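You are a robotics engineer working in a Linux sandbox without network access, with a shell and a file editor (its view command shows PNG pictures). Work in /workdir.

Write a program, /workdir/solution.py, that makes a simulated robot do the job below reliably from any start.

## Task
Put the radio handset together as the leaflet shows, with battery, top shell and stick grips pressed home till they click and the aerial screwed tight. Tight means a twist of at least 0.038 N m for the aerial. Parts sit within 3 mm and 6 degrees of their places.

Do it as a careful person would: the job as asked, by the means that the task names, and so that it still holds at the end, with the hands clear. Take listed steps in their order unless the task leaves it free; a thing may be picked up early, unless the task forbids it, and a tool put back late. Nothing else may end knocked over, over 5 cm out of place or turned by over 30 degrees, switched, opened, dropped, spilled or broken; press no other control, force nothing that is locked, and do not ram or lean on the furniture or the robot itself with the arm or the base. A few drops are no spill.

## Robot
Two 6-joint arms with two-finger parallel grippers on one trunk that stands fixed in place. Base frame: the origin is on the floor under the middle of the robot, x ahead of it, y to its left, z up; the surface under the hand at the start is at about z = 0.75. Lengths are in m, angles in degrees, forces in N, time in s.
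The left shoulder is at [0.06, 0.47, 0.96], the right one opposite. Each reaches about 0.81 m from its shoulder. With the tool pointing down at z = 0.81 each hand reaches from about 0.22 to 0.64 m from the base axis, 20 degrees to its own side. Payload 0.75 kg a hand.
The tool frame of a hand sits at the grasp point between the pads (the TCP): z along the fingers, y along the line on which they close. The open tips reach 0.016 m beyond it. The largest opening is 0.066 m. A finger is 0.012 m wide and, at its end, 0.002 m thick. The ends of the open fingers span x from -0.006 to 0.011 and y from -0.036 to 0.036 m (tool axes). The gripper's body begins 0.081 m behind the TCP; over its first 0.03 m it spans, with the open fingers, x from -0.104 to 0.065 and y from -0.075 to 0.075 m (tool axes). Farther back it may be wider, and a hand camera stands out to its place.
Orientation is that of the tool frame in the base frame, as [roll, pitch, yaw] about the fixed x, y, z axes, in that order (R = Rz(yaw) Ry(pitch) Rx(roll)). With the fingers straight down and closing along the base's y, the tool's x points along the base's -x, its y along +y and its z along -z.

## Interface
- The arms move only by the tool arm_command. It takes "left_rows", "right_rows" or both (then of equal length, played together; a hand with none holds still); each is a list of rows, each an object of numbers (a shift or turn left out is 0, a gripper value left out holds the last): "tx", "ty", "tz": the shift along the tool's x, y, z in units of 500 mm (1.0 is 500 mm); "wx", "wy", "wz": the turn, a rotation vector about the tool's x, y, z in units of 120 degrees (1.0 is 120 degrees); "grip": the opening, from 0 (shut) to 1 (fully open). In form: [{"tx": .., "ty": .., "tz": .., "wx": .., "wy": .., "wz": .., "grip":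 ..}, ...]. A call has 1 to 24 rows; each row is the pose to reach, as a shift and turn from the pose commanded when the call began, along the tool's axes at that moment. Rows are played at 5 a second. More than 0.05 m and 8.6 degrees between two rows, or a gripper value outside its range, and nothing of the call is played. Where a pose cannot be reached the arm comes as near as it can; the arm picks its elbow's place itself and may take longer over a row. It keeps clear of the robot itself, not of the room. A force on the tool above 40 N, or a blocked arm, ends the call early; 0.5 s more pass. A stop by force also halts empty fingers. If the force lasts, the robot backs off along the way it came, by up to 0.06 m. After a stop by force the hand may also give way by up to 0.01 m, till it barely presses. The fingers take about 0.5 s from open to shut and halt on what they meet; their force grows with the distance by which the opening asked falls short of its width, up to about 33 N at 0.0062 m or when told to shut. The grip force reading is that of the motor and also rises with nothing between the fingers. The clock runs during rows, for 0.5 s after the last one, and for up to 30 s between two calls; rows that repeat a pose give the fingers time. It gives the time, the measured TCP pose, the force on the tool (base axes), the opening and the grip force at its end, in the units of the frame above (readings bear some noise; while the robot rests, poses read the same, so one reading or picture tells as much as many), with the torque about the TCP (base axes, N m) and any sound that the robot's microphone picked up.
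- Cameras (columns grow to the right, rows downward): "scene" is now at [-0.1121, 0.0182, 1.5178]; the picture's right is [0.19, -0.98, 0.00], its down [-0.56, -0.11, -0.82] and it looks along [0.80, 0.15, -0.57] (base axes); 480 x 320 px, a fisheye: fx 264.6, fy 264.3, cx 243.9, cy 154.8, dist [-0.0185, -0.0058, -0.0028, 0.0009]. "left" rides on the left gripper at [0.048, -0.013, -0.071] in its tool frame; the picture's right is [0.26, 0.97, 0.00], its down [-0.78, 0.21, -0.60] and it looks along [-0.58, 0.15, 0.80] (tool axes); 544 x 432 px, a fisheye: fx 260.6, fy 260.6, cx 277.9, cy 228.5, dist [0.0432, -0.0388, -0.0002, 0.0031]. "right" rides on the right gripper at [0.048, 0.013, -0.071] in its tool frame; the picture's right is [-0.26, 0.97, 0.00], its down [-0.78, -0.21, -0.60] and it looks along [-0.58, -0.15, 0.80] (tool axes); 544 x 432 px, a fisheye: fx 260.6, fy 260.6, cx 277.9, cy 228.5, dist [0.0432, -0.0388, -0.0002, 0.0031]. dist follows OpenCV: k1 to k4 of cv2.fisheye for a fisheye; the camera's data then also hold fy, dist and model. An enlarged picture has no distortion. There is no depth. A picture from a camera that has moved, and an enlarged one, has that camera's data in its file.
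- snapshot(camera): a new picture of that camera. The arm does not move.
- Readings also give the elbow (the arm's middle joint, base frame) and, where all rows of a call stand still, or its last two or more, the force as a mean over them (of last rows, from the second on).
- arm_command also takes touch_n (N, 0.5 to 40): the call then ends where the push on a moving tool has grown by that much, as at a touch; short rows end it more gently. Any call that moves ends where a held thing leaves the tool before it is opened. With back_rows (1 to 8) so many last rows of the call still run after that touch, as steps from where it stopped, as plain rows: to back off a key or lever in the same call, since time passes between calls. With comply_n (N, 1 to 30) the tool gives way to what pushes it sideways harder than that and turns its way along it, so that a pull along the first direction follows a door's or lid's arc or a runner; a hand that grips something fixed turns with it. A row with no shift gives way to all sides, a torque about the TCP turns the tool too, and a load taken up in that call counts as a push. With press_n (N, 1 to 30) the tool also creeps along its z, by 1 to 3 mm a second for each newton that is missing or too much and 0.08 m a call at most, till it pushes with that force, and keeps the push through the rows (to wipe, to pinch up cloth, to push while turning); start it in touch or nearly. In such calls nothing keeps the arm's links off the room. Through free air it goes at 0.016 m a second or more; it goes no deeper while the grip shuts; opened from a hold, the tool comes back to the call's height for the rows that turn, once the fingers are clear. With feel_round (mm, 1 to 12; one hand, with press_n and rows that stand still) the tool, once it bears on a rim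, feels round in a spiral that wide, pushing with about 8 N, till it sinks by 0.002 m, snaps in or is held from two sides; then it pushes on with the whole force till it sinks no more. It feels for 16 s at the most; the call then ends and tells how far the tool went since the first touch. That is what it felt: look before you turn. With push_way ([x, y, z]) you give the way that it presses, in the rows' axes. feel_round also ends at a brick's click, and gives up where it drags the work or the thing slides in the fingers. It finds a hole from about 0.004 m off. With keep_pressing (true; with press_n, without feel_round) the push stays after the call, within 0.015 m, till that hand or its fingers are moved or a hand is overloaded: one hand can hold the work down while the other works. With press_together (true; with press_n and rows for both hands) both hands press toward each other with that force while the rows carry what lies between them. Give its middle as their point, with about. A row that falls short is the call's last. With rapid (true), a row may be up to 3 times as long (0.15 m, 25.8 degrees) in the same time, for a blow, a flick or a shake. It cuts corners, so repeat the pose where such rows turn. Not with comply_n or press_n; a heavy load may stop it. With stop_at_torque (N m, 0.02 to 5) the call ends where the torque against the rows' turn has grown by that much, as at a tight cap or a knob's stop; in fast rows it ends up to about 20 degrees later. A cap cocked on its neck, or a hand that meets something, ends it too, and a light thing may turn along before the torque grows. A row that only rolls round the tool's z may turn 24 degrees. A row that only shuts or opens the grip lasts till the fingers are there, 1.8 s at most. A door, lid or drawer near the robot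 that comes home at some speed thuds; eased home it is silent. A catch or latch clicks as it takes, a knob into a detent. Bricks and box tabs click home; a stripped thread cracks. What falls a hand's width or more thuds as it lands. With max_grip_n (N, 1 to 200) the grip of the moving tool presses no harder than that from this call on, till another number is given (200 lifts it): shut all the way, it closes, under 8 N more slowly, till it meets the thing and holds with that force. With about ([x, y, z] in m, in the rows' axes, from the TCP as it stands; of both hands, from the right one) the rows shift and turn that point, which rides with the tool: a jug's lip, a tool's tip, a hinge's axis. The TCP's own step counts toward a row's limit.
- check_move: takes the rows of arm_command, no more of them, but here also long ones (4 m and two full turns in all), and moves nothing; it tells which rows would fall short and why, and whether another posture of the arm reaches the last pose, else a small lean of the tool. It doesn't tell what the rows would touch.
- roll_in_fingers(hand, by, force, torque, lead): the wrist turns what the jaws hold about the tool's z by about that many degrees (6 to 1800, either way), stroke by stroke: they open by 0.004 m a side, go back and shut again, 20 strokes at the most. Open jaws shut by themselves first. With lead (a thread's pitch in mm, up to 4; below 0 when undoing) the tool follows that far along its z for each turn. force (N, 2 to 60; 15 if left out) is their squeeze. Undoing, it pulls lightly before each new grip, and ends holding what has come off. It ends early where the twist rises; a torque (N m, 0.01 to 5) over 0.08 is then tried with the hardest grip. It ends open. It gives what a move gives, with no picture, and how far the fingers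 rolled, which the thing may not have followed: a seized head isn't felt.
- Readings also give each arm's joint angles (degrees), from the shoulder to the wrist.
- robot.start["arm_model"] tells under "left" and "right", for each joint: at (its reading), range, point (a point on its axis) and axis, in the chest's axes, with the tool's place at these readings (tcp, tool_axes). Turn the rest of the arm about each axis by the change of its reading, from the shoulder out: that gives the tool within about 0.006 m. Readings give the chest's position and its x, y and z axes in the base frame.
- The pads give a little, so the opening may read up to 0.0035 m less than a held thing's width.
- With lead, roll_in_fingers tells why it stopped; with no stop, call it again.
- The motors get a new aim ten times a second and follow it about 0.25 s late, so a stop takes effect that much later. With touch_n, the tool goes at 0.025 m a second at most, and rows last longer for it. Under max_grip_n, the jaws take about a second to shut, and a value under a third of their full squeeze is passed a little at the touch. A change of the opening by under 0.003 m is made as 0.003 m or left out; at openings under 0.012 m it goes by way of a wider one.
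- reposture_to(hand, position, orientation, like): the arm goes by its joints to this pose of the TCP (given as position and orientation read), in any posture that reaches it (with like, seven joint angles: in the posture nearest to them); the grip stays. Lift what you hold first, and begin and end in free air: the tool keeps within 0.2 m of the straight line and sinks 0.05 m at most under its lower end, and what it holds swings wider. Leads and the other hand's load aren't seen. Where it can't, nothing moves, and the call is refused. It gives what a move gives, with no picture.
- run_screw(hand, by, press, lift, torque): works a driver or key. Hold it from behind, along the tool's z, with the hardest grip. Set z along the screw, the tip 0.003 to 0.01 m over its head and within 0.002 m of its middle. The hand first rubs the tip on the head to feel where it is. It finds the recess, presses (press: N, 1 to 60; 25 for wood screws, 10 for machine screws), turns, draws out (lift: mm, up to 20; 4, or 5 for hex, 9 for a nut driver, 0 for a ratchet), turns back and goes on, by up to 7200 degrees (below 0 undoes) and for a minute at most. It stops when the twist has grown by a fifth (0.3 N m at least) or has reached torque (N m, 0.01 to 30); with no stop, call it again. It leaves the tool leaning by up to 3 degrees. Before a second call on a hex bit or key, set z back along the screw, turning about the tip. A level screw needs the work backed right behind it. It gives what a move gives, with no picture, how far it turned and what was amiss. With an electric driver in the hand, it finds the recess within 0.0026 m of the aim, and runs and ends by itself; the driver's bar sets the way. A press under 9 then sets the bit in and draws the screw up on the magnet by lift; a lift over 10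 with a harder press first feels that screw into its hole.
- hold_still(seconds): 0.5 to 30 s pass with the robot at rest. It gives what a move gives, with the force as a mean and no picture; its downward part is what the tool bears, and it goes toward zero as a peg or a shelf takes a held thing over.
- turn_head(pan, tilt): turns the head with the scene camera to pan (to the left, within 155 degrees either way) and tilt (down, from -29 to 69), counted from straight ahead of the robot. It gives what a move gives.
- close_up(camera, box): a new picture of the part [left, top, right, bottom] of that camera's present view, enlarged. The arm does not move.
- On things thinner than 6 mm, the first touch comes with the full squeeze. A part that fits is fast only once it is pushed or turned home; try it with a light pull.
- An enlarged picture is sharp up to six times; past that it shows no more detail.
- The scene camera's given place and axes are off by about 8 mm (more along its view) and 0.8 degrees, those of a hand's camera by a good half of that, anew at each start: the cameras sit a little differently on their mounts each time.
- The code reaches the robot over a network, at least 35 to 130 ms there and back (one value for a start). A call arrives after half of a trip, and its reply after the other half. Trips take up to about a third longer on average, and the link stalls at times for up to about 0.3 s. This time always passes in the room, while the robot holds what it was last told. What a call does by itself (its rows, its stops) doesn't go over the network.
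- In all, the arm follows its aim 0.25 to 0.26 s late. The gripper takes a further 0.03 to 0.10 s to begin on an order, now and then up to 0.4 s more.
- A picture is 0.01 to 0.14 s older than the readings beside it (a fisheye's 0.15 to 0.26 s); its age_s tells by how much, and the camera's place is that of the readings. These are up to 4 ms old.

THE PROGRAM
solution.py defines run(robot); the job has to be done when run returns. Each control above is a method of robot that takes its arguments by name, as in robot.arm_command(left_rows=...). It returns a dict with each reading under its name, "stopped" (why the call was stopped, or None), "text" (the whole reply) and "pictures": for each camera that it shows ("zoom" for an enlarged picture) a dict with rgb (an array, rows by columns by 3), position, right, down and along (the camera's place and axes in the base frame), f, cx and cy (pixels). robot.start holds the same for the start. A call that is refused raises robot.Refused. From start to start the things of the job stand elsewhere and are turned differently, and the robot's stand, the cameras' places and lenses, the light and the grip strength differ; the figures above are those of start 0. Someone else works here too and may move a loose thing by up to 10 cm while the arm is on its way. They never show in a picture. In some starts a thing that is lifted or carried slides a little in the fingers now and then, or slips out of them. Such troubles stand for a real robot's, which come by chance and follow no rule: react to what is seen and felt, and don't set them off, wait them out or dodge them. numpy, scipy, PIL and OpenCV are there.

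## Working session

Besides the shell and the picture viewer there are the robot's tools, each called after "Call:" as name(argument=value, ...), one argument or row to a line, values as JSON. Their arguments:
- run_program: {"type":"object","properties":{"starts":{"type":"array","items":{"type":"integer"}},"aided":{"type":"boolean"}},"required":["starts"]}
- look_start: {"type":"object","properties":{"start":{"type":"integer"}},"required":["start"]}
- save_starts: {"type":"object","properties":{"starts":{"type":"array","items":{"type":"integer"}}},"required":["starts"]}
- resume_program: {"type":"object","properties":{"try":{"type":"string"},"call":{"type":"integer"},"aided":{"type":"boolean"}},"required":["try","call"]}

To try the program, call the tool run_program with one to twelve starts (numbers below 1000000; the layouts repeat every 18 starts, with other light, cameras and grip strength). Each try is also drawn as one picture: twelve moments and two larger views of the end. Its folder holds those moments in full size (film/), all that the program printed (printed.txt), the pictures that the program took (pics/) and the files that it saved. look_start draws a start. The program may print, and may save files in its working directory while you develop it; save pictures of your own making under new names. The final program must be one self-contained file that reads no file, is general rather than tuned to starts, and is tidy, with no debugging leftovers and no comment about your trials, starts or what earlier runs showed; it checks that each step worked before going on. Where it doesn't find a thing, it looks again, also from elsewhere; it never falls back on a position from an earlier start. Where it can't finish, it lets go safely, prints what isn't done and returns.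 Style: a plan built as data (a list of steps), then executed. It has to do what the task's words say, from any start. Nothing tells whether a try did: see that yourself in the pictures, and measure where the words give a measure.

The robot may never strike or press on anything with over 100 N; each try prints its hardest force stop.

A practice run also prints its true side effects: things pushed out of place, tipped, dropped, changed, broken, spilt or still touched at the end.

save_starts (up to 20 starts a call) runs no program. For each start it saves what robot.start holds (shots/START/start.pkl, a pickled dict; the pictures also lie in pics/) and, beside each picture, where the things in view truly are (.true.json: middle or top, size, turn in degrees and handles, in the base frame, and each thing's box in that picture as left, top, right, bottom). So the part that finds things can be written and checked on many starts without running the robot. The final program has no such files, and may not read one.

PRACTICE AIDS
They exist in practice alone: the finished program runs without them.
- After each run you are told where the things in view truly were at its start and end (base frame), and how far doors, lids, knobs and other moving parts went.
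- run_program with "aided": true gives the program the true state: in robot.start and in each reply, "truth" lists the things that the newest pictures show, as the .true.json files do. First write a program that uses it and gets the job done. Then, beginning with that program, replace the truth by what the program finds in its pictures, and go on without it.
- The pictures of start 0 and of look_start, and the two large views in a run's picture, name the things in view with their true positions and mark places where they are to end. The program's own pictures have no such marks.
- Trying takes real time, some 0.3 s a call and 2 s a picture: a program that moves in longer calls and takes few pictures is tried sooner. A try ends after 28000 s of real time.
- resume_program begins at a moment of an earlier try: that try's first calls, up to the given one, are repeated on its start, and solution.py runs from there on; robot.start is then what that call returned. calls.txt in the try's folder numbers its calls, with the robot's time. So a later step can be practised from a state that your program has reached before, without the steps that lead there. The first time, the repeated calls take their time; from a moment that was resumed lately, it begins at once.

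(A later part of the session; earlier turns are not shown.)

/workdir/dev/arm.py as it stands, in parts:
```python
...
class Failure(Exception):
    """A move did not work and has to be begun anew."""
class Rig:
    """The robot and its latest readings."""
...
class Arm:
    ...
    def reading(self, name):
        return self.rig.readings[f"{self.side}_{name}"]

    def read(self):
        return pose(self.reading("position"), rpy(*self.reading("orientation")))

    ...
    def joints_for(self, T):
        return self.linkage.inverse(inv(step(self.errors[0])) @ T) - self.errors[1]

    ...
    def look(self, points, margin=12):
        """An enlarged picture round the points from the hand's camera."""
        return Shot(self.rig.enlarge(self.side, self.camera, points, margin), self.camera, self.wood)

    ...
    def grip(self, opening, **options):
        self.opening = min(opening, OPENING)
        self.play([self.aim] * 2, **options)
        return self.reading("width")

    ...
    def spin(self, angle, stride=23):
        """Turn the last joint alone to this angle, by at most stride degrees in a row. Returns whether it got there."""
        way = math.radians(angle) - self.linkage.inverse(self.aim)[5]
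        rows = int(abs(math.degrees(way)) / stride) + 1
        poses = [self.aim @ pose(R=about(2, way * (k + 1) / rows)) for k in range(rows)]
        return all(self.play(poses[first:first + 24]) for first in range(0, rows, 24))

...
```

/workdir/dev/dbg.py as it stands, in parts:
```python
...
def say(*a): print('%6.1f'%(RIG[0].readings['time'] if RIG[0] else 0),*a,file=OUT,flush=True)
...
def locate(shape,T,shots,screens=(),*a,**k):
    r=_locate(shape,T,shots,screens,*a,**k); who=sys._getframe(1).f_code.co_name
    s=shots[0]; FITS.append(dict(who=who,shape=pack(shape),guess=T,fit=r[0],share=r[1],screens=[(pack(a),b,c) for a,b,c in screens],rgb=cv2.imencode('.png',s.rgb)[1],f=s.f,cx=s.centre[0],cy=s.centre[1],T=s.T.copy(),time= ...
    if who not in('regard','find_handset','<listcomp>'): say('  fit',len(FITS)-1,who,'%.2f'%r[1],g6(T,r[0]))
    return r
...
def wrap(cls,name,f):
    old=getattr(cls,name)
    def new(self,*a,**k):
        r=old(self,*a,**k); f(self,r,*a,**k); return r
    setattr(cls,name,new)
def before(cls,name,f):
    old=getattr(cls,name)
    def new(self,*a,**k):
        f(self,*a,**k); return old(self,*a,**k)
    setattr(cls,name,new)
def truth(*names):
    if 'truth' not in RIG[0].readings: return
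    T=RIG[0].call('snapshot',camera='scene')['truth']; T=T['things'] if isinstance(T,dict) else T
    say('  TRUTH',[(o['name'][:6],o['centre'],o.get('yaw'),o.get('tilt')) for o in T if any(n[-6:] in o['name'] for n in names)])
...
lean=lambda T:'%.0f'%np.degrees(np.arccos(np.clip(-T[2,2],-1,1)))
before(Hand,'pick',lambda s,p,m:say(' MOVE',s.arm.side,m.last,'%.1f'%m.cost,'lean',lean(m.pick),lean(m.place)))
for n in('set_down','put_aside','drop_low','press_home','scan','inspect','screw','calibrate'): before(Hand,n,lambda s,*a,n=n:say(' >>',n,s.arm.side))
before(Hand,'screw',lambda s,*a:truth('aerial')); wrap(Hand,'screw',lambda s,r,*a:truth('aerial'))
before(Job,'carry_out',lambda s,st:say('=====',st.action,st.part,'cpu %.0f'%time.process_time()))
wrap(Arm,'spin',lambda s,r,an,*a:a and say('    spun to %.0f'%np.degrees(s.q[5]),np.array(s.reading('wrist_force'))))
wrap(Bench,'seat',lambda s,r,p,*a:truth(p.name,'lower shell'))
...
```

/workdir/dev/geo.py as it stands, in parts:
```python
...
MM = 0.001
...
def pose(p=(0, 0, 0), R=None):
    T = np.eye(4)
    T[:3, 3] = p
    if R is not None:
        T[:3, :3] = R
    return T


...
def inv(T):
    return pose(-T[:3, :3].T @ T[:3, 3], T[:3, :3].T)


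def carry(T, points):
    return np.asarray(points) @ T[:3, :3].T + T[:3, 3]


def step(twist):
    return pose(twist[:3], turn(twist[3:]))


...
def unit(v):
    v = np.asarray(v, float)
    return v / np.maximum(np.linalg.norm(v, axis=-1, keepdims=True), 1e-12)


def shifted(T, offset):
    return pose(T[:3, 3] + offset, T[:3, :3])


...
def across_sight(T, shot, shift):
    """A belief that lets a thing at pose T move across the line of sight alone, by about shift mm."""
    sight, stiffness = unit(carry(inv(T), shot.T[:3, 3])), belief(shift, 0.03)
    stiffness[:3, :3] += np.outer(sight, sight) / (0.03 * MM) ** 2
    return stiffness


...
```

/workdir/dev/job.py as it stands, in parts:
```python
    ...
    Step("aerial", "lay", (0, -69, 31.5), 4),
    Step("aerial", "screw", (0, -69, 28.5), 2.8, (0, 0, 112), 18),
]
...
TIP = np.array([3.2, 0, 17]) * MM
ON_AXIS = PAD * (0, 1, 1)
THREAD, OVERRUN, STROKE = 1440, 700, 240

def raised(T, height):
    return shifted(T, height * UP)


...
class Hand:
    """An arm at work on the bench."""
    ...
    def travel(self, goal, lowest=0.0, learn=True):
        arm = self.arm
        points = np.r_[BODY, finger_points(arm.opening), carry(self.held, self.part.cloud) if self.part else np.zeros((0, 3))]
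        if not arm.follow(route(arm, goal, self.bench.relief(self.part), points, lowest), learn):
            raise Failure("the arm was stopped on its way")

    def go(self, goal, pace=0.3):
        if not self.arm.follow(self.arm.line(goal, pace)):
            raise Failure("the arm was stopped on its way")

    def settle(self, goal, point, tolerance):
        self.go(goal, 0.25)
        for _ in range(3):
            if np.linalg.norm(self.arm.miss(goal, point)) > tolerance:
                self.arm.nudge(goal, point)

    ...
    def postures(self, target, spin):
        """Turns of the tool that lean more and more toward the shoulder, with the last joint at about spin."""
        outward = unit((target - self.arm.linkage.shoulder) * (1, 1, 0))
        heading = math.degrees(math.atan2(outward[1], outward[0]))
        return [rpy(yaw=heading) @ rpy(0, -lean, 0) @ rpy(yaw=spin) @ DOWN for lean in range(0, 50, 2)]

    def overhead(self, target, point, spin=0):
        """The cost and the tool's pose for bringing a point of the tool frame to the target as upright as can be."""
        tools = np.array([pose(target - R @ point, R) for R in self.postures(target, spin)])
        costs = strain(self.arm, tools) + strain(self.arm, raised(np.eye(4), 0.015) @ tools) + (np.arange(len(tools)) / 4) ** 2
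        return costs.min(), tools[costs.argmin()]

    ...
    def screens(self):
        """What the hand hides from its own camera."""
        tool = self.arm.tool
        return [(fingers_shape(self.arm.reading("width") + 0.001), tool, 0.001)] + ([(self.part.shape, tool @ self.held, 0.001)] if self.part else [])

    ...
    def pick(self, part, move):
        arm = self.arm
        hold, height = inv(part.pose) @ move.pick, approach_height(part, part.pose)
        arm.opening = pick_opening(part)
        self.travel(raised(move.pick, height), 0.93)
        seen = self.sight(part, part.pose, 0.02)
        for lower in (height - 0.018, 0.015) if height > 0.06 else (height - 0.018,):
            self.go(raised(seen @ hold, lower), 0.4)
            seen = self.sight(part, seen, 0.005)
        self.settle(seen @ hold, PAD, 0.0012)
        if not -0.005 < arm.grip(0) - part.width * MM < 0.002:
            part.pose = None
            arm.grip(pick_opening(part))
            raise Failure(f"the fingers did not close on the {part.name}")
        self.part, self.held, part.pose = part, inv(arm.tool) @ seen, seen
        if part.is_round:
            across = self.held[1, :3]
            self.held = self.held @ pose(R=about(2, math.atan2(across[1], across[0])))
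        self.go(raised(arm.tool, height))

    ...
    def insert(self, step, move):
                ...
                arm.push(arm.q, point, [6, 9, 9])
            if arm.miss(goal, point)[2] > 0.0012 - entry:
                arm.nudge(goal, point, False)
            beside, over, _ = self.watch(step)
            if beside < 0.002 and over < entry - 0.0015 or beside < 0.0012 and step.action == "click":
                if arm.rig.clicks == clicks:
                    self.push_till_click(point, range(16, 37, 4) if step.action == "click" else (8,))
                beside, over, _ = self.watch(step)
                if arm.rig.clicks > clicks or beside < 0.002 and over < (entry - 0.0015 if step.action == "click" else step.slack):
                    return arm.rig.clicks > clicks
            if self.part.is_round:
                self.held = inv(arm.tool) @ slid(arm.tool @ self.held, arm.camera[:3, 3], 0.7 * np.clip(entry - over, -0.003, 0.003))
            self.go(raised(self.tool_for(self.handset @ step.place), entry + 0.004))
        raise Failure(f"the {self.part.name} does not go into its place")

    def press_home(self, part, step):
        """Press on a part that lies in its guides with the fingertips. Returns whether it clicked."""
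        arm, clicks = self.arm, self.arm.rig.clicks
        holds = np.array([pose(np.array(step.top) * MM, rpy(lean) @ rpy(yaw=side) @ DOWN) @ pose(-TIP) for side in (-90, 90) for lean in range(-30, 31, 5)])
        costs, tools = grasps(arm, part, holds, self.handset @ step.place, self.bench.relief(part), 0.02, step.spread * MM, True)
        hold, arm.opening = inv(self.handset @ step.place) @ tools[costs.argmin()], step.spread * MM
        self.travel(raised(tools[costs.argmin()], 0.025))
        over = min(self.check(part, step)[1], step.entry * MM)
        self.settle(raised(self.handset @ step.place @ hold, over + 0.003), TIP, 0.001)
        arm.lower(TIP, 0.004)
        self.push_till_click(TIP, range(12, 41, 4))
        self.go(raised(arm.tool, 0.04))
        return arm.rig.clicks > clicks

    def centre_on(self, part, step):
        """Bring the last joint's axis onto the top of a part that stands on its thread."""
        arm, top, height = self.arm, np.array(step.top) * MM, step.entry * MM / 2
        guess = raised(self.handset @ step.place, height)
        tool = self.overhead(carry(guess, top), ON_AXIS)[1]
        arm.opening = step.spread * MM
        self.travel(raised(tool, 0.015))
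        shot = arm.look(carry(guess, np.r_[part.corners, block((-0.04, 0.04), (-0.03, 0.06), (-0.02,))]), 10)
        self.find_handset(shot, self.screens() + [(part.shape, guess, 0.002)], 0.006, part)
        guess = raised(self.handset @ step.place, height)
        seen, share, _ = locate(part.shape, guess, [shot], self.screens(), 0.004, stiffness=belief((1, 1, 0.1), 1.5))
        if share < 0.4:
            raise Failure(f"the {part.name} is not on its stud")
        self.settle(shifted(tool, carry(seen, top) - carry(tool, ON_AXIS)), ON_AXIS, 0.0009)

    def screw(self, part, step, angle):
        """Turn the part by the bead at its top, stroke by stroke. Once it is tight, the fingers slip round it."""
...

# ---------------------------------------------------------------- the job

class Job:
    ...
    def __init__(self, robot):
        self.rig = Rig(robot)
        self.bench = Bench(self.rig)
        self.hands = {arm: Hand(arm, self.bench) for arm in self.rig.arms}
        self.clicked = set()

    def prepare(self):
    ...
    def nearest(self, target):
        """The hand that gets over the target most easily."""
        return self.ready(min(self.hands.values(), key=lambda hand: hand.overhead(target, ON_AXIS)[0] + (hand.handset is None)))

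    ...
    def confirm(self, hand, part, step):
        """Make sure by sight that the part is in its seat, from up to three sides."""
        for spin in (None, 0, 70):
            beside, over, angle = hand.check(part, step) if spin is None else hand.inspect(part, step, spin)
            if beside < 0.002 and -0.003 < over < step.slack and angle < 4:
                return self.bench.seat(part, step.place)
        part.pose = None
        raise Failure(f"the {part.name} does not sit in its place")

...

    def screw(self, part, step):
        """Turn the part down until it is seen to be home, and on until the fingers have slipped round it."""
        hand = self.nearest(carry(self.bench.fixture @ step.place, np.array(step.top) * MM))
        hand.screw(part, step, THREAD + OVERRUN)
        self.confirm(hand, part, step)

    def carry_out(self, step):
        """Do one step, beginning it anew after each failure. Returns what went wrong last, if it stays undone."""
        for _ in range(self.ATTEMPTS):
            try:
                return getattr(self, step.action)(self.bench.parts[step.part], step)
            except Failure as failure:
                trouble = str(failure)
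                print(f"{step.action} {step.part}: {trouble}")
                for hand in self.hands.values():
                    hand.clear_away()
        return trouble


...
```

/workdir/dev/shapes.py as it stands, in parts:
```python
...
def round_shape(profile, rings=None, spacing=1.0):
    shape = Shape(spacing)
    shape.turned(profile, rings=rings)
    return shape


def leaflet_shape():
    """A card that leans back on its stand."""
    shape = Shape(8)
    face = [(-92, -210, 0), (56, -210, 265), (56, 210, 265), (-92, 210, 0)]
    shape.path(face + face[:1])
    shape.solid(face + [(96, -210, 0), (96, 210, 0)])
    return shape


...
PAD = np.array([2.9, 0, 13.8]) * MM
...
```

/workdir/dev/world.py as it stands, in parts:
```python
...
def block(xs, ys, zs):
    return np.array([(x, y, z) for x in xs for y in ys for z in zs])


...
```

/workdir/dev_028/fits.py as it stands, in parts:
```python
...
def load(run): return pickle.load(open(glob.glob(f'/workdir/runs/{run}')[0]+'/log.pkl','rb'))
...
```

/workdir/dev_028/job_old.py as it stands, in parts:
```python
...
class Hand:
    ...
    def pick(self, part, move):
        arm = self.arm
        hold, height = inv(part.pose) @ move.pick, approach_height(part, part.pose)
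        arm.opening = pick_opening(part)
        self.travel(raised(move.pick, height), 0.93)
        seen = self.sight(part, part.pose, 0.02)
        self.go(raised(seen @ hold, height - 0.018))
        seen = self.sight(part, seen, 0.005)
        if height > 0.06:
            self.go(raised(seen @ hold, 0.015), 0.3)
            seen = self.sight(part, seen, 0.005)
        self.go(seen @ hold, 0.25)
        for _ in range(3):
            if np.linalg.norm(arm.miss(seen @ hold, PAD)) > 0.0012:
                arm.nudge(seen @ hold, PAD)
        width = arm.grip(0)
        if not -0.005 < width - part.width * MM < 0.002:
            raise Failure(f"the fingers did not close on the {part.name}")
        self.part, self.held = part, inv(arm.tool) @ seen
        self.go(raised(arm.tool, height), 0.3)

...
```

View /workdir/m.png

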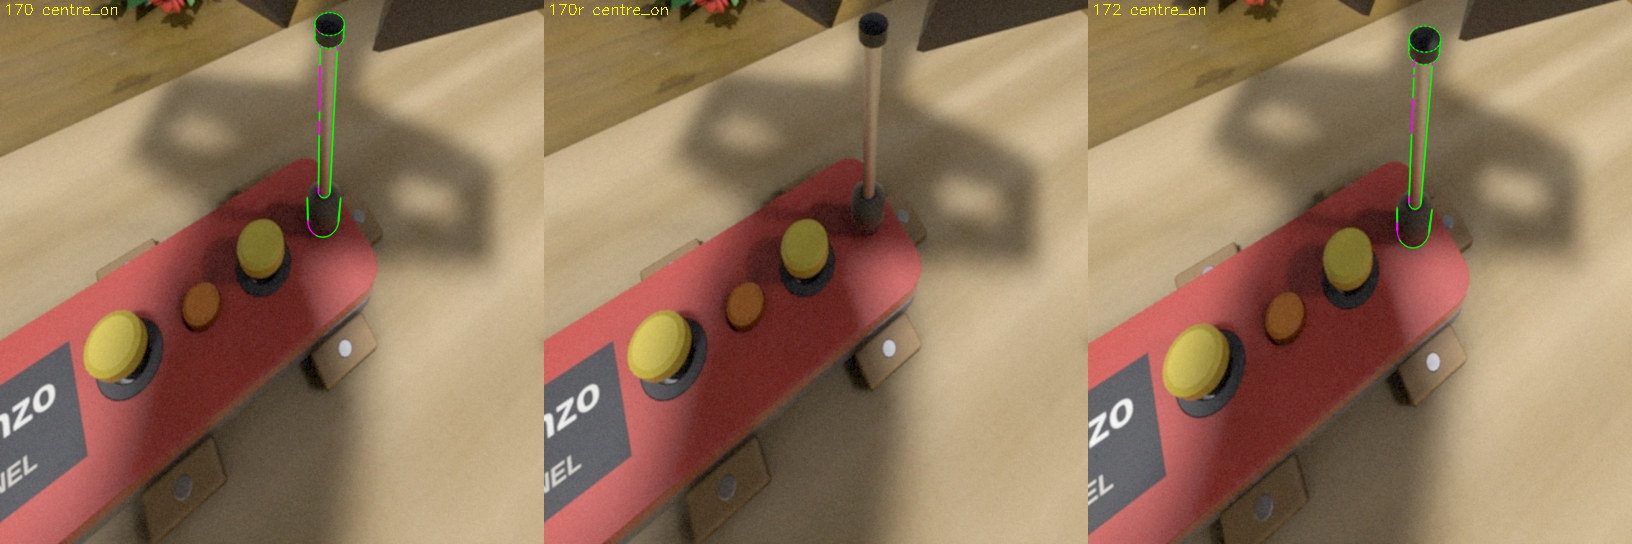

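```bash
cd /workdir/dev; python3 - <<'E'
import re
s=open('job.py').read()
a=s.index("    def centre_on(self, part, step):"); b=s.index("# ---------------------------------------------------------------- the job")
s=s[:a]+'''    def find_bead(self, guess, reach):
        """Where the aerial's bead is: the crossing of the lines of sight to it from both ends of a stroke."""
        arm, across, feet = self.arm, np.zeros((3, 3)), np.zeros(3)
        for angle in (STROKE / 2, -STROKE / 2):
            arm.spin(angle)
            shot = arm.look(guess + (reach + 0.006) * block(*[(-1, 1)] * 3), 0)
            seen, share, _ = locate(BEAD, pose(guess), [shot], self.screens(), reach, stiffness=across_sight(pose(guess), shot, 10))
            if share < 0.45:
                raise Failure("the top of the aerial is not to be seen")
            sight = unit(seen[:3, 3] - shot.T[:3, 3])
            flat = np.eye(3) - np.outer(sight, sight)
            across, feet = across + flat, feet + flat @ seen[:3, 3]
        return np.linalg.solve(across, feet)

    def straddle(self, step):
        """Bring the open fingers down on both sides of the bead. Returns where it is."""
        arm, bead = self.arm, carry(self.handset @ step.place, np.array(step.top) * MM)
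        arm.opening = step.spread * MM
        self.travel(raised(self.overhead(bead, ON_AXIS, STROKE / 2)[1], 0.02))
        bead = self.find_bead(bead, 0.009)
        self.go(shifted(arm.tool, bead - carry(arm.tool, ON_AXIS)), 0.25)
        return bead

    def stroke(self, step, bead):
        """Take the bead on the last joint's axis and turn it. Once it is tight, the fingers slip round it. Returns where it is."""
        arm, bead = self.arm, self.find_bead(bead, 0.005)
        self.close_in(shifted(arm.tool, bead - carry(arm.tool, ON_AXIS)), ON_AXIS, 0.0008)
        gripped = arm.grip(0) > 0.0036 and arm.spin(STROKE / 2, 12) and arm.reading("width") > 0.0036
        arm.grip(step.spread * MM)
        if not gripped:
            raise Failure("the fingers have lost the top of the aerial")
        return bead


'''+s[b:]
s=s.replace('''    def settle(self, goal, point, tolerance):
        self.go(goal, 0.25)
        for _ in range(3):
''','''    def close_in(self, goal, point, tolerance):
        for _ in range(3):
''')
s=s.replace("        self.settle(seen @ hold, PAD, 0.0012)\n","        self.go(seen @ hold, 0.25)\n        self.close_in(seen @ hold, PAD, 0.0012)\n")
s=s.replace("        self.settle(raised(self.handset @ step.place @ hold, over + 0.003), TIP, 0.001)\n","        ready = raised(self.handset @ step.place @ hold, over + 0.003)\n        self.go(ready, 0.25)\n        self.close_in(ready, TIP, 0.001)\n")
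s=s.replace('''ON_AXIS = PAD * (0, 1, 1)
THREAD, OVERRUN, STROKE = 1440, 700, 240''','''ON_AXIS = np.array([0, 0, 9.5]) * MM
BEAD = bead_shape()
STROKE, STROKES = 240, 9''')
s=s.replace("2.8, (0, 0, 112), 18)","2.8, (0, 0, 113.3), 18)")
a=s.index("    def screw(self, part, step):"); b=s.index("    def carry_out(self, step):")
s=s[:a]+'''    def screw(self, part, step):
        """Turn the part down its four turns of thread, and on, so that the fingers slip round it in the last strokes."""
        hand = self.nearest(carry(self.bench.fixture @ step.place, np.array(step.top) * MM))
        bead, self.strokes = hand.straddle(step), min(self.strokes, STROKES - 2)
        while self.strokes < STROKES:
            bead = hand.stroke(step, bead)
            self.strokes += 1
        self.strokes = 0
        hand.arm.spin(0)
        hand.go(raised(hand.arm.tool, 0.025))
        self.confirm(hand, part, step)

'''+s[b:]
s=s.replace("        self.clicked = set()\n","        self.clicked, self.strokes = set(), 0\n")
open('job.py','w').write(s)
s=open('shapes.py').read()
s=s.replace('''def leaflet_shape():''','''def bead_shape():
    """The top of the aerial, round the middle of its bead."""
    return round_shape([(2, -14), (2, -2.3), (3.3, -2.3), (3.3, 2.2), (0.9, 3.7)], (2, 3), 0.5)


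def leaflet_shape():''')
open('shapes.py','w').write(s)
s=open('dbg.py').read()
s=s.replace("'scan','inspect','screw','calibrate')","'scan','inspect','straddle','calibrate')")
s=s.replace("before(Hand,'screw',lambda s,*a:truth('aerial')); wrap(Hand,'screw',lambda s,r,*a:truth('aerial'))\n","wrap(Hand,'straddle',lambda s,r,*a:(say('  lean',lean(s.arm.tool),np.degrees(s.arm.q)),truth('aerial'))); wrap(Hand,'stroke',lambda s,r,*a:truth('aerial','lower shell'))\nwrap(Hand,'find_bead',lambda s,r,*a:say('  bead',(inv(s.handset)@np.r_[r,1])[:3]*1e3,'off',(r-carry(s.arm.tool,ON_AXIS))*1e3))\n")
s=s.replace("wrap(Arm,'spin',lambda s,r,an,*a:a and say('    spun to %.0f'%np.degrees(s.q[5]),np.array(s.reading('wrist_force'))))","wrap(Arm,'spin',lambda s,r,an,*a:a and (say('    spun to %.0f w %.1f'%(np.degrees(s.q[5]),s.reading('width')*1e3),np.array(s.reading('wrist_force'))),truth('aerial','lower shell')))")
open('dbg.py','w').write(s)
E
grep -n "settle\|centre_on" job.py
cat > t27.py <<'E'
import pickle,glob
from job import *
class R: pass
for st in (11,15):
    r=R(); r.start=pickle.load(open(f'/workdir/shots/{st}/start.pkl','rb')); rig=Rig(r)
    S={11:(.465,.1),15:(.465,-.05)}[st]
    for arm in rig.arms:
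        h=Hand(arm,None); t=np.array([S[0],S[1]-0.069,0.764+0.0285+0.1133])
        tools=np.array([pose(t-R_@ON_AXIS,R_) for R_ in h.postures(t,0)])[:9]
        q=np.degrees(arm.joints_for(tools)); q2=np.degrees(arm.joints_for(raised(np.eye(4),0.02)@tools))
        print(st,arm.side,'elbow',(q[:,2]-math.degrees(arm.linkage.bend)).round(0),(q2[:,2]-math.degrees(arm.linkage.bend)).round(0),'cost %.1f lean %.0f'%(h.overhead(t,ON_AXIS)[0],np.degrees(np.arccos(-h.overhead(t,ON_AXIS)[1][2,2]))))
E
python3 t27.py
```

```text
11 left elbow [ 0.  0. 12. 21. 28. 33. 38. 42. 45.] [ 0.  0.  0. 15. 23. 29. 34. 39. 42.] cost 2.9 lean 12
11 right elbow [0. 0. 0. 0. 0. 0. 0. 0. 7.] [0. 0. 0. 0. 0. 0. 0. 0. 0.] cost 9.5 lean 22
15 left elbow [0. 0. 0. 0. 0. 0. 0. 0. 0.] [0. 0. 0. 0. 0. 0. 0. 0. 0.] cost 28.5 lean 40
15 right elbow [46. 49. 52. 55. 58. 61. 64. 66. 69.] [43. 46. 50. 53. 56. 59. 61. 64. 67.] cost 0.0 lean 0
```

```bash
cd /workdir/dev; for s in 18 19 21 29; do echo "### $s"; sed -n '/===== lay aerial/,/===== screw/p' ../runs/029_start$s/log.txt | grep -v "      J" | cut -c1-150 | head -34; done
```

```text
### 18
 455.1 ===== lay aerial cpu 109
 464.5  MOVE right True 0.3 lean 10 10
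 471.5   fit 97 sight 0.90 [-0.3 -1.2  0.9 -0.1  0.1  3.5]
 475.1   fit 98 sight 0.70 [ 0.  -1.   0.9  0.  -0.  -0.3]
 478.2   fit 99 sight 0.76 [-1.  -1.2  0.6  0.1 -0.  -7.7]
 482.8     n [ 1.5 -0.  -0.3]
 484.5     n [ 0.   0.2 -0. ]
 485.7   grip 0.0 -> 2.9  30.2 N
 494.3   watch 100 0.81 0.60 find [ -1.2  -1.3  19.1   2.8   3.5 149.7] in hand [ 6.  -0.1 48.5]
 498.8   watch 102 0.80 0.59 find [  3.7   1.7  11.9   1.6   0.8 149.7] in hand [ 5.8 -0.2 49.1]
 503.2   watch 104 0.79 0.55 find [  3.6   3.6   9.9   2.4   0.7 150.3] in hand [ 5.9 -0.1 49. ]
 515.5     lower 6.9 short 0.9
 517.1     d [-0.8 -0.5 -1.5]
 517.1   watch 106 0.86 0.54 find [  2.3   1.4  -0.3   4.8   2.1 150.8] in hand [ 5.7 -0.3 49.3]
 521.5   watch 108 0.80 0.64 find [  0.6   1.4   6.8  -6.5  -3.8 149.3] in hand [ 5.4 -0.3 49.6]
 530.5     lower 6.0 short 1.0
 532.1     d [-0.1 -0.1 -1.7]
 532.1   watch 110 0.86 0.69 find [ -0.9  -1.9   0.9  -7.6  -3.5 149. ] in hand [ 5.5 -0.3 49.8]
 537.2   watch 112 0.88 0.59 find [ -3.6  -3.4   5.6  -0.4   0.6 149.3] in hand [ 5.5 -0.2 49.6]
 549.1     lower 8.0 short 0.7
 550.7     d [-1.  -0.5 -2. ]
 550.7   watch 114 0.85 0.60 find [  1.    0.1   2.3  -1.4   0.  149.2] in hand [ 5.7 -0.2 49.6]
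 554.4     push 8 True [-1.2 -1.7 -0.8] F [2.7 4.  4. ]
 555.4   watch 116 0.87 0.60 find [  0.5  -0.3   1.8  -1.5   0.  149.2] in hand [ 5.5 -0.2 49.6]
 562.6   fit 119 check 0.12 [ 0.2 -0.  -1.7  0.1 -3.2 -0. ]
 562.6   CHECK inf inf inf handset 0.58
 562.6  >> inspect right
 569.1   fit 121 check 0.11 [ 0.1 -0.   0.9  1.5 -1.5 -0. ]
 569.1   CHECK inf inf inf handset 0.82
 569.1  >> inspect right
 577.0   fit 123 check 0.11 [-0.   0.   0.2  2.  -0.8  0. ]
 577.0   CHECK inf inf inf handset 0.60
 577.0   FAILURE the aerial does not sit in its place @ confirm lay carry_out
 589.2  find aerial False
### 19
 857.0 ===== lay aerial cpu 189
 865.6  MOVE right True 0.0 lean 0 0
 870.2   fit 151 sight 0.74 [-3.2  1.1  0.6 -0.3 -0.3  2.9]
 873.1   fit 152 sight 0.72 [-0.1 -0.4  0.7 -0.  -0.2  5.3]
 876.1   fit 153 sight 0.84 [-0.7  0.2  0.2  0.1 -0.1 10. ]
 880.8     n [-0.1 -0.2 -0.1]
 882.0   grip 0.0 -> 2.6  30.2 N
 889.6   watch 154 0.80 0.61 find [  1.9  -1.4  19.8   0.3  -0.2 135.1] in hand [-0.2 -0.3 48. ]
 893.6   watch 156 0.80 0.63 find [  2.   -0.5  13.8  -0.5  -0.3 135.1] in hand [-0.2 -0.3 48. ]
 897.7   watch 158 0.78 0.64 find [  1.2   0.3   8.9  -0.4  -0.3 135. ] in hand [-0.3 -0.3 48. ]
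 908.9     lower 8.3 short 2.0
 910.1     push 9 True [-0.8 -1.1 -3.1] F [2.2 2.4 3.7]
 911.7     d [0.3 0.6 0.3]
 911.7   watch 160 0.79 0.65 find [  0.1   0.2  -0.5  -0.7  -0.9 135.2] in hand [-0.6 -0.4 48. ]
 914.9     push 8 True [ 0.1 -0.  -0.2] F [4.3 7.1 7.7]
 915.9   watch 162 0.79 0.66 find [  0.2   0.2  -0.5  -0.6  -1.  135.1] in hand [-0.6 -0.4 47.9]
 922.7   fit 165 check 0.87 [ 0.   0.2 -0.2  0.2 -0.2 -0. ]
 922.7   CHECK 0.2 -0.2 0.3 handset 0.70
 922.7 ===== screw aerial cpu 204
### 21
 542.2 ===== lay aerial cpu 124
 551.6  MOVE right True 0.3 lean 10 10
 557.6   fit 105 sight 0.87 [-0.9  1.3  1.  -0.1 -0.1 -5.5]
 561.4   fit 106 sight 0.87 [ 0.3  0.2 -0.   0.  -0.1  0.3]
 564.4   fit 107 sight 0.82 [-0.4 -0.5 -0.3  0.1 -0.   6.6]
 569.2     n [ 0.3  0.2 -0.3]
 570.4   grip 0.0 -> 2.7  30.2 N
 578.5   watch 108 0.77 0.70 find [  1.2   0.3  19.4   0.7   0.8 149.2] in hand [ 5.5 -0.2 48.1]
 583.0   watch 110 0.80 0.71 find [  1.6  -1.2  11.   -0.1   0.5 149.4] in hand [ 5.3 -0.3 48.6]
 587.3   watch 112 0.78 0.71 find [  0.2   1.3   8.6  -0.2  -0.7 149.4] in hand [ 5.3 -0.3 48.6]
 594.9     lower 7.8 short 2.0
 596.1     push 9 True [-0.6 -2.1 -2.9] F [4.3 7.1 3.9]
 597.7     d [-0.5 -0.2  0.4]
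 597.7   watch 114 0.81 0.68 find [  0.6   0.6  -1.3  -0.2  -0.2 149.2] in hand [ 4.9 -0.5 49. ]
 601.4     push 8 True [-0.3 -0.3 -0.5] F [4.6 9.  6.1]
 602.4   watch 116 0.81 0.71 find [  0.7   0.6  -1.5   0.3  -0.  149.4] in hand [ 4.9 -0.4 49.2]
 610.0   fit 119 check 0.94 [0.1 0.1 0.4 0.  0.1 0. ]
 610.0   CHECK 0.2 0.4 0.1 handset 0.76
 610.0 ===== screw aerial cpu 141
### 29
 620.1 ===== lay aerial cpu 138
 627.7  MOVE right True 1.8 lean 25 25
 633.7   fit 154 sight 0.89 [-1.5 -0.  -1.2 -0.1 -0.2  5.1]
 637.9   fit 155 sight 0.89 [ 0.  -0.1  0.  -0.  -0.   0. ]
 641.0   fit 156 sight 0.83 [-0.5 -0.   0.4 -0.  -0.   5.2]
 645.3   grip 0.0 -> 2.7  33.2 N
 655.3   watch 157 0.79 0.79 find [  1.3  -1.3  19.6   0.5  -0.7 148.8] in hand [14.6  0.  46.3]
 660.0   watch 159 0.76 0.78 find [  1.3  -0.3  14.1  -0.8  -0.8 148.4] in hand [14.4 -0.  46.4]
 664.5   watch 161 0.77 0.78 find [  0.5  -0.5   7.4   0.2   0.8 148.4] in hand [14.5  0.1 46.5]
 677.2     lower 13.2 short 1.7
 678.4     push 9 True [-2.8 -3.3 -4. ] F [-4.6 -4.8  4.5]
 680.1     d [0.2 0.8 0.9]
 680.1   watch 163 0.65 0.75 find [ -0.2   0.2  -0.6  -0.2  -0.1 148.2] in hand [13.5 -0.1 46.5]
 683.8     push 8 True [-0.2 -0.3 -0.8] F [8.1 9.9 7.2]
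 684.9   watch 165 0.68 0.76 find [ -0.    0.3  -0.9  -0.8  -0.6 148.3] in hand [13.5 -0.3 46.6]
 692.2   fit 168 check 0.92 [-0.3  0.1  0.5  0.1 -0.6  0. ]
 692.2   CHECK 0.3 0.5 0.6 handset 0.72
 692.2 ===== screw aerial cpu 156
```

```bash
cd /workdir/dev; for f in ../runs/028_start0 ../runs/028_start1 ../runs/029_start*; do echo "### $f"; awk '/=====/{st=$3" "$4" "$5} /  watch/{w=$0} /CHECK/{print st, "|", substr(w,9,70), "|", $2,$3,$4,$5; w=""}' $f/log.txt | grep -v "screw" | cut -c1-150; done
```

```text
### ../runs/028_start0
click battery  |  watch 21 0.79 0.60 [ 0.2  0.   0.6 -0.2  0.3  0.3] in hand [ 2.9  0.  | CHECK 0.8 1.7 1.7
lay circuit board |  watch 35 0.71 0.66 [-0.3 -0.   0.3  0.1 -0.2  0. ] in hand [26.5  1.9 | CHECK 0.3 -0.0 0.2
lay lamp button |  watch 49 0.58 0.55 [-0.5  0.7  1.   0.3 -0.6 45.3] in hand [ 3.1  0.5 | CHECK 0.4 0.2 0.1
click top shell |  watch 75 0.86 0.73 [ 0.  -0.3  0.3  0.1  0.9  0.1] in hand [ 9.   0.3 | CHECK 0.4 0.0 0.7
click first stick |  watch 89 0.79 0.74 [ 0.6  0.1  1.4  0.3  0.7 44.7] in hand [ 3.6  0.4 | CHECK 0.0 1.6 0.4
click second stick |  watch 108 0.83 0.77 [ -0.9  -0.9   1.6  -0.4  -2.4 149.5] in hand [ 4 | CHECK 0.1 0.5 0.2
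lay aerial  |  watch 123 0.72 0.64 [  0.1   0.1  -1.5  -0.5  -1.3 149.9] in hand [ 4 | CHECK 0.2 -1.5 0.1
### ../runs/028_start1
click battery  |  watch 21 0.71 0.64 [-0.1  0.7  0.4 -0.  -0.1  0. ] in hand [ 4.1  0.2 | CHECK 0.8 0.8 1.1
lay circuit board |  watch 35 0.79 0.69 [-0.4  0.4  0.3  0.3  0.7 -0. ] in hand [26.1 -1.7 | CHECK 0.2 0.3 0.3
### ../runs/029_start18
click battery cpu |  watch 17 0.77 0.70 find [ 0.1  0.4 -0.1  0.3  0.1  0.6] in hand [ 0.9 | CHECK 1.0 1.6 2.7
lay circuit board |  watch 31 0.76 0.68 find [ 0.1 -0.5  0.3  0.3  0.   0. ] in hand [26.8 | CHECK 0.5 0.1 0.4
lay lamp button |  watch 45 0.64 0.63 find [-0.8 -0.3  1.1  0.7  1.6 44.1] in hand [ 3.9 | CHECK 0.6 1.1 0.4
click top shell |  watch 60 0.86 0.73 find [-0.   0.1  0.3  0.1  0.5  0. ] in hand [ 8.8 | CHECK 0.2 0.2 0.2
click first stick |  watch 74 0.82 0.82 find [-0.1  0.3 -1.4  0.2  0.6 44.5] in hand [ 3.5 | CHECK 0.2 -0.7 0.1
click second stick |  watch 93 0.82 0.73 find [ -1.   -0.8   0.5  -0.7  -1.9 148.4] in hand | CHECK 0.2 -0.5 0.1
lay aerial cpu |  watch 116 0.87 0.60 find [  0.5  -0.3   1.8  -1.5   0.  149.2] in han | CHECK inf inf inf
lay aerial cpu |  | CHECK inf inf inf
lay aerial cpu |  | CHECK inf inf inf
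### ../runs/029_start19
click battery cpu |  watch 19 0.68 0.61 find [-0.1  0.6 -0.2  0.1  0.2  0.2] in hand [ 3.3 | CHECK 0.8 0.1 0.5
lay circuit board |  watch 45 0.81 0.71 find [-0.4  0.4  0.7 -0.5  0.2 -0. ] in hand [24.2 | CHECK 0.1 0.2 0.2
lay lamp button |  watch 96 0.68 0.61 find [-0.   0.   0.7 -3.9 -6.1 89.7] in hand [11.2 | CHECK 0.3 -0.0 0.3
click top shell |  watch 117 0.86 0.67 find [-0.3 -0.4  2.1  0.7 -0.4  0.1] in hand [37. | CHECK 0.0 1.4 0.5
click top shell |  | CHECK 0.3 0.1 0.4
click first stick |  watch 133 0.74 0.60 find [  0.1   0.1   2.3  -0.    0.9 150.6] in han | CHECK 0.0 0.2 1.3
click second stick |  watch 147 0.85 0.64 find [ 0.1 -0.1 -0.7  0.7  0.5 30.4] in hand [ 5. | CHECK 0.1 0.3 0.3
lay aerial cpu |  watch 162 0.79 0.66 find [  0.2   0.2  -0.5  -0.6  -1.  135.1] in han | CHECK 0.2 -0.2 0.3
### ../runs/029_start21
click battery cpu |  watch 21 0.70 0.65 find [-0.5  0.7 -0.3  0.3  0.5 -0.1] in hand [ 3.6 | CHECK 0.9 0.5 1.5
lay circuit board |  watch 35 0.75 0.66 find [ 0.2 -0.5  0.1  0.2 -0.3  0.2] in hand [27.  | CHECK 0.6 0.0 0.3
lay lamp button |  watch 49 0.61 0.71 find [ 0.  -0.1  0.8  0.5  0.6 28.8] in hand [ 3.2 | CHECK 0.1 1.5 0.6
click top shell |  watch 73 0.89 0.72 find [-0.1  0.   0.4  0.1 -0.5 -0.1] in hand [-2.  | CHECK 0.2 0.3 0.9
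click first stick |  watch 87 0.82 0.73 find [ -0.3  -0.3   2.   -1.7  -3.  149.5] in hand | CHECK 0.2 -0.1 0.4
click second stick |  watch 101 0.86 0.79 find [ -0.1  -0.1  -0.5   0.3   0.2 149.3] in han | CHECK 0.1 -0.2 0.2
lay aerial cpu |  watch 116 0.81 0.71 find [  0.7   0.6  -1.5   0.3  -0.  149.4] in han | CHECK 0.2 0.4 0.1
### ../runs/029_start29
click battery cpu |  watch 21 0.73 0.58 find [ 0.2  0.1  1.   1.1  0.1 -0.6] in hand [ 4.5 | CHECK 0.7 1.2 1.7
lay circuit board |  watch 35 0.73 0.64 find [ 0.4 -0.4  1.   0.4  0.3 -0.1] in hand [26.8 | CHECK 0.1 0.3 0.5
lay lamp button |  watch 103 0.48 0.53 find [ 0.   0.2  0.   1.7  0.3 43.9] in hand [ 2. | CHECK 0.4 1.0 0.1
click top shell |  watch 122 0.85 0.66 find [ 0.2 -0.4  0.4  0.1  0.1  0.4] in hand [ 8. | CHECK 0.3 0.4 1.2
click first stick |  watch 136 0.75 0.62 find [-0.7  0.8  0.2 -0.4 -0.1 13.2] in hand [10. | CHECK 0.2 -0.5 0.4
click second stick |  watch 150 0.70 0.66 find [ 0.5 -0.4 -1.1 -3.7 -0.9 43.6] in hand [ 4. | CHECK 0.2 0.3 0.6
lay aerial cpu |  watch 165 0.68 0.76 find [ -0.    0.3  -0.9  -0.8  -0.6 148.3] in han | CHECK 0.3 0.5 0.6
```

```bash
cd /workdir/dev; python3 - <<'E'
s=open('job.py').read()
s=s.replace('''beside < 0.002 and over < (entry - 0.0015 if step.action == "click" else step.slack):''','''beside < 0.002 and over < entry - (0.0015 if step.action == "click" else 0.003):''')
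s=s.replace("-0.003 < over < step.slack and angle < 4","-0.004 < over < step.slack and angle < 4")
open('job.py','w').write(s)
E
echo 'PLAN[:]=PLAN[6:]' > x5.py; ./b dbg.py x5.py; tail -3 ../solution.py
```

```text
    except Exception: say(traceback.format_exc()[-1200:]); print('CRASH')
    finally: pickle.dump(dict(fits=FITS),open('log.pkl','wb'))
PLAN[:]=PLAN[6:]
```

Call:
run_program(
  starts=[11,15,1,0],
  aided=true,
)

```text
start 11: the program ran to its end; ended at 433 s after 239 calls; force stops 0; side effects: none; picture: runs/030_start11/film.png
truly, at the start (base frame, m): circuit board middle [0.5, 0.27, 0.786], turned -90.0 degrees; lamp button middle [0.55, -0.094, 0.773], turned -139.0 degrees; block battery middle [0.576, 0.306, 0.773], turned -166.0 degrees; top shell middle [0.423, -0.218, 0.757], turned 8.0 degrees; stick grip middle [0.339, 0.279, 0.773], turned -91.0 degrees; stick grip middle [0.533, 0.037, 0.773], turned -71.0 degrees; aerial middle [0.425, -0.122, 0.822], turned -90.0 degrees; lower shell middle [0.465, 0.1, 0.781], turned -90.0 degrees; handset job board middle [0.455, 0.1, 0.761], turned -90.0 degrees; radio handset leaflet middle [0.726, 0.5, 0.883], turned -90.0 degrees
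truly, at the end (base frame, m): circuit board middle [0.5, 0.27, 0.786], turned -90.0 degrees; lamp button middle [0.55, -0.094, 0.773], turned -139.0 degrees; block battery middle [0.576, 0.306, 0.773], turned -166.0 degrees; top shell middle [0.423, -0.218, 0.757], turned 8.0 degrees; stick grip middle [0.339, 0.279, 0.773], turned -91.0 degrees; stick grip middle [0.533, 0.037, 0.773], turned -71.0 degrees; aerial middle [0.465, 0.031, 0.851], turned -37.0 degrees
truly, parts that move: drive stick turns from 0 (shut) to 25 (open) degrees: -0 at the start, -0 to -0 on the way, -0 at the end
screw aerial: the top of the aerial is not to be seen
screw aerial: the top of the aerial is not to be seen
screw aerial: the top of the aerial is not to be seen
The handset is put together.

start 15: the program ran to its end; ended at 328 s after 203 calls; force stops 0; side effects: none; picture: runs/030_start15/film.png
truly, at the start (base frame, m): circuit board middle [0.5, 0.12, 0.786], turned -90.0 degrees; lamp button middle [0.415, 0.045, 0.773], turned 18.0 degrees; block battery middle [0.421, 0.105, 0.773], turned -117.0 degrees; top shell middle [0.548, -0.329, 0.764], turned 42.0 degrees; stick grip middle [0.404, -0.124, 0.773], turned -158.0 degrees; stick grip middle [0.336, 0.082, 0.773], turned 62.0 degrees; aerial middle [0.425, -0.272, 0.822], turned -90.0 degrees; lower shell middle [0.465, -0.05, 0.781], turned -90.0 degrees; handset job board middle [0.455, -0.05, 0.761], turned -90.0 degrees
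truly, at the end (base frame, m): circuit board middle [0.5, 0.12, 0.786], turned -90.0 degrees; lamp button middle [0.415, 0.045, 0.773], turned 18.0 degrees; block battery middle [0.421, 0.105, 0.773], turned -117.0 degrees; top shell middle [0.548, -0.329, 0.764], turned 42.0 degrees; stick grip middle [0.404, -0.124, 0.773], turned -158.0 degrees; stick grip middle [0.336, 0.082, 0.773], turned 62.0 degrees; aerial middle [0.465, -0.119, 0.851], turned -64.0 degrees
truly, parts that move: drive stick turns from 0 (shut) to 25 (open) degrees: -0 at the start, -0 to -0 on the way, -0 at the end
screw aerial: the fingers have lost the top of the aerial
The handset is put together.

start 1: the program ran to its end; ended at 263 s after 177 calls; force stops 0; side effects: none; picture: runs/030_start1/film.png
truly, at the start (base frame, m): circuit board middle [0.4, 0.17, 0.786], turned -90.0 degrees; lamp button middle [0.501, 0.084, 0.756], turned 88.0 degrees; block battery middle [0.305, 0.21, 0.773], turned 31.0 degrees; top shell middle [0.407, -0.226, 0.771], turned -75.0 degrees; stick grip middle [0.245, 0.173, 0.773], turned -68.0 degrees; stick grip middle [0.269, -0.134, 0.773], turned -164.0 degrees; aerial middle [0.325, -0.222, 0.822], turned -90.0 degrees; lower shell middle [0.365, 0.0, 0.781], turned -90.0 degrees; handset job board middle [0.355, 0.0, 0.761], turned -90.0 degrees; radio handset leaflet middle [0.612, 0.369, 0.883], turned -91.0 degrees; artificial plant middle [0.583, -0.066, 0.781], turned -129.0 degrees; plush flower middle [0.592, -0.199, 0.768]; striped plush pig middle [0.684, -0.201, 0.776]; plush puppy middle [0.74, -0.069, 0.768]
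truly, at the end (base frame, m): circuit board middle [0.4, 0.17, 0.786], turned -90.0 degrees; lamp button middle [0.501, 0.084, 0.756], turned 88.0 degrees; block battery middle [0.305, 0.21, 0.773], turned 31.0 degrees; top shell middle [0.407, -0.226, 0.771], turned -75.0 degrees; stick grip middle [0.245, 0.173, 0.773], turned -68.0 degrees; stick grip middle [0.269, -0.134, 0.773], turned -164.0 degrees; aerial middle [0.365, -0.069, 0.851], turned -69.0 degrees; radio handset leaflet middle [0.612, 0.369, 0.883], turned -91.0 degrees
truly, parts that move: drive stick turns from 0 (shut) to 25 (open) degrees: -0 at the start, -0 to -0 on the way, -0 at the end
The handset is put together.

start 0: the program ran to its end; ended at 315 s after 193 calls; force stops 0; side effects: none; picture: runs/030_start0/film.png
truly, at the start (base frame, m): circuit board middle [0.4, 0.27, 0.786], turned -90.0 degrees; lamp button middle [0.435, 0.037, 0.773], turned -41.0 degrees; block battery middle [0.47, 0.216, 0.773], turned 151.0 degrees; top shell middle [0.279, 0.073, 0.771], turned -97.0 degrees; stick grip middle [0.365, -0.207, 0.759], turned -38.0 degrees; stick grip middle [0.25, -0.073, 0.773], turned 30.0 degrees; aerial middle [0.325, -0.122, 0.822], turned -90.0 degrees; lower shell middle [0.365, 0.1, 0.781], turned -90.0 degrees; handset job board middle [0.355, 0.1, 0.761], turned -90.0 degrees; plush flower middle [0.592, -0.099, 0.768]; artificial plant middle [0.583, 0.034, 0.781], turned -129.0 degrees; striped plush pig middle [0.684, -0.101, 0.776]; drive stick middle [0.712, -0.154, 0.787], turned to -0.0 degrees (shut 0.0, open 25.0); radio handset leaflet middle [0.638, 0.502, 0.883], turned -89.0 degrees
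truly, at the end (base frame, m): circuit board middle [0.4, 0.27, 0.786], turned -90.0 degrees; lamp button middle [0.435, 0.037, 0.773], turned -41.0 degrees; block battery middle [0.47, 0.216, 0.773], turned 151.0 degrees; top shell middle [0.279, 0.073, 0.771], turned -97.0 degrees; stick grip middle [0.365, -0.207, 0.759], turned -38.0 degrees; stick grip middle [0.25, -0.073, 0.773], turned 30.0 degrees; aerial middle [0.365, 0.031, 0.851], turned -64.0 degrees; radio handset leaflet middle [0.638, 0.502, 0.883], turned -89.0 degrees
truly, parts that move: drive stick turns from 0 (shut) to 25 (open) degrees: -0 at the start, -0 to -0 on the way, -0 at the end
The handset is put together.
```

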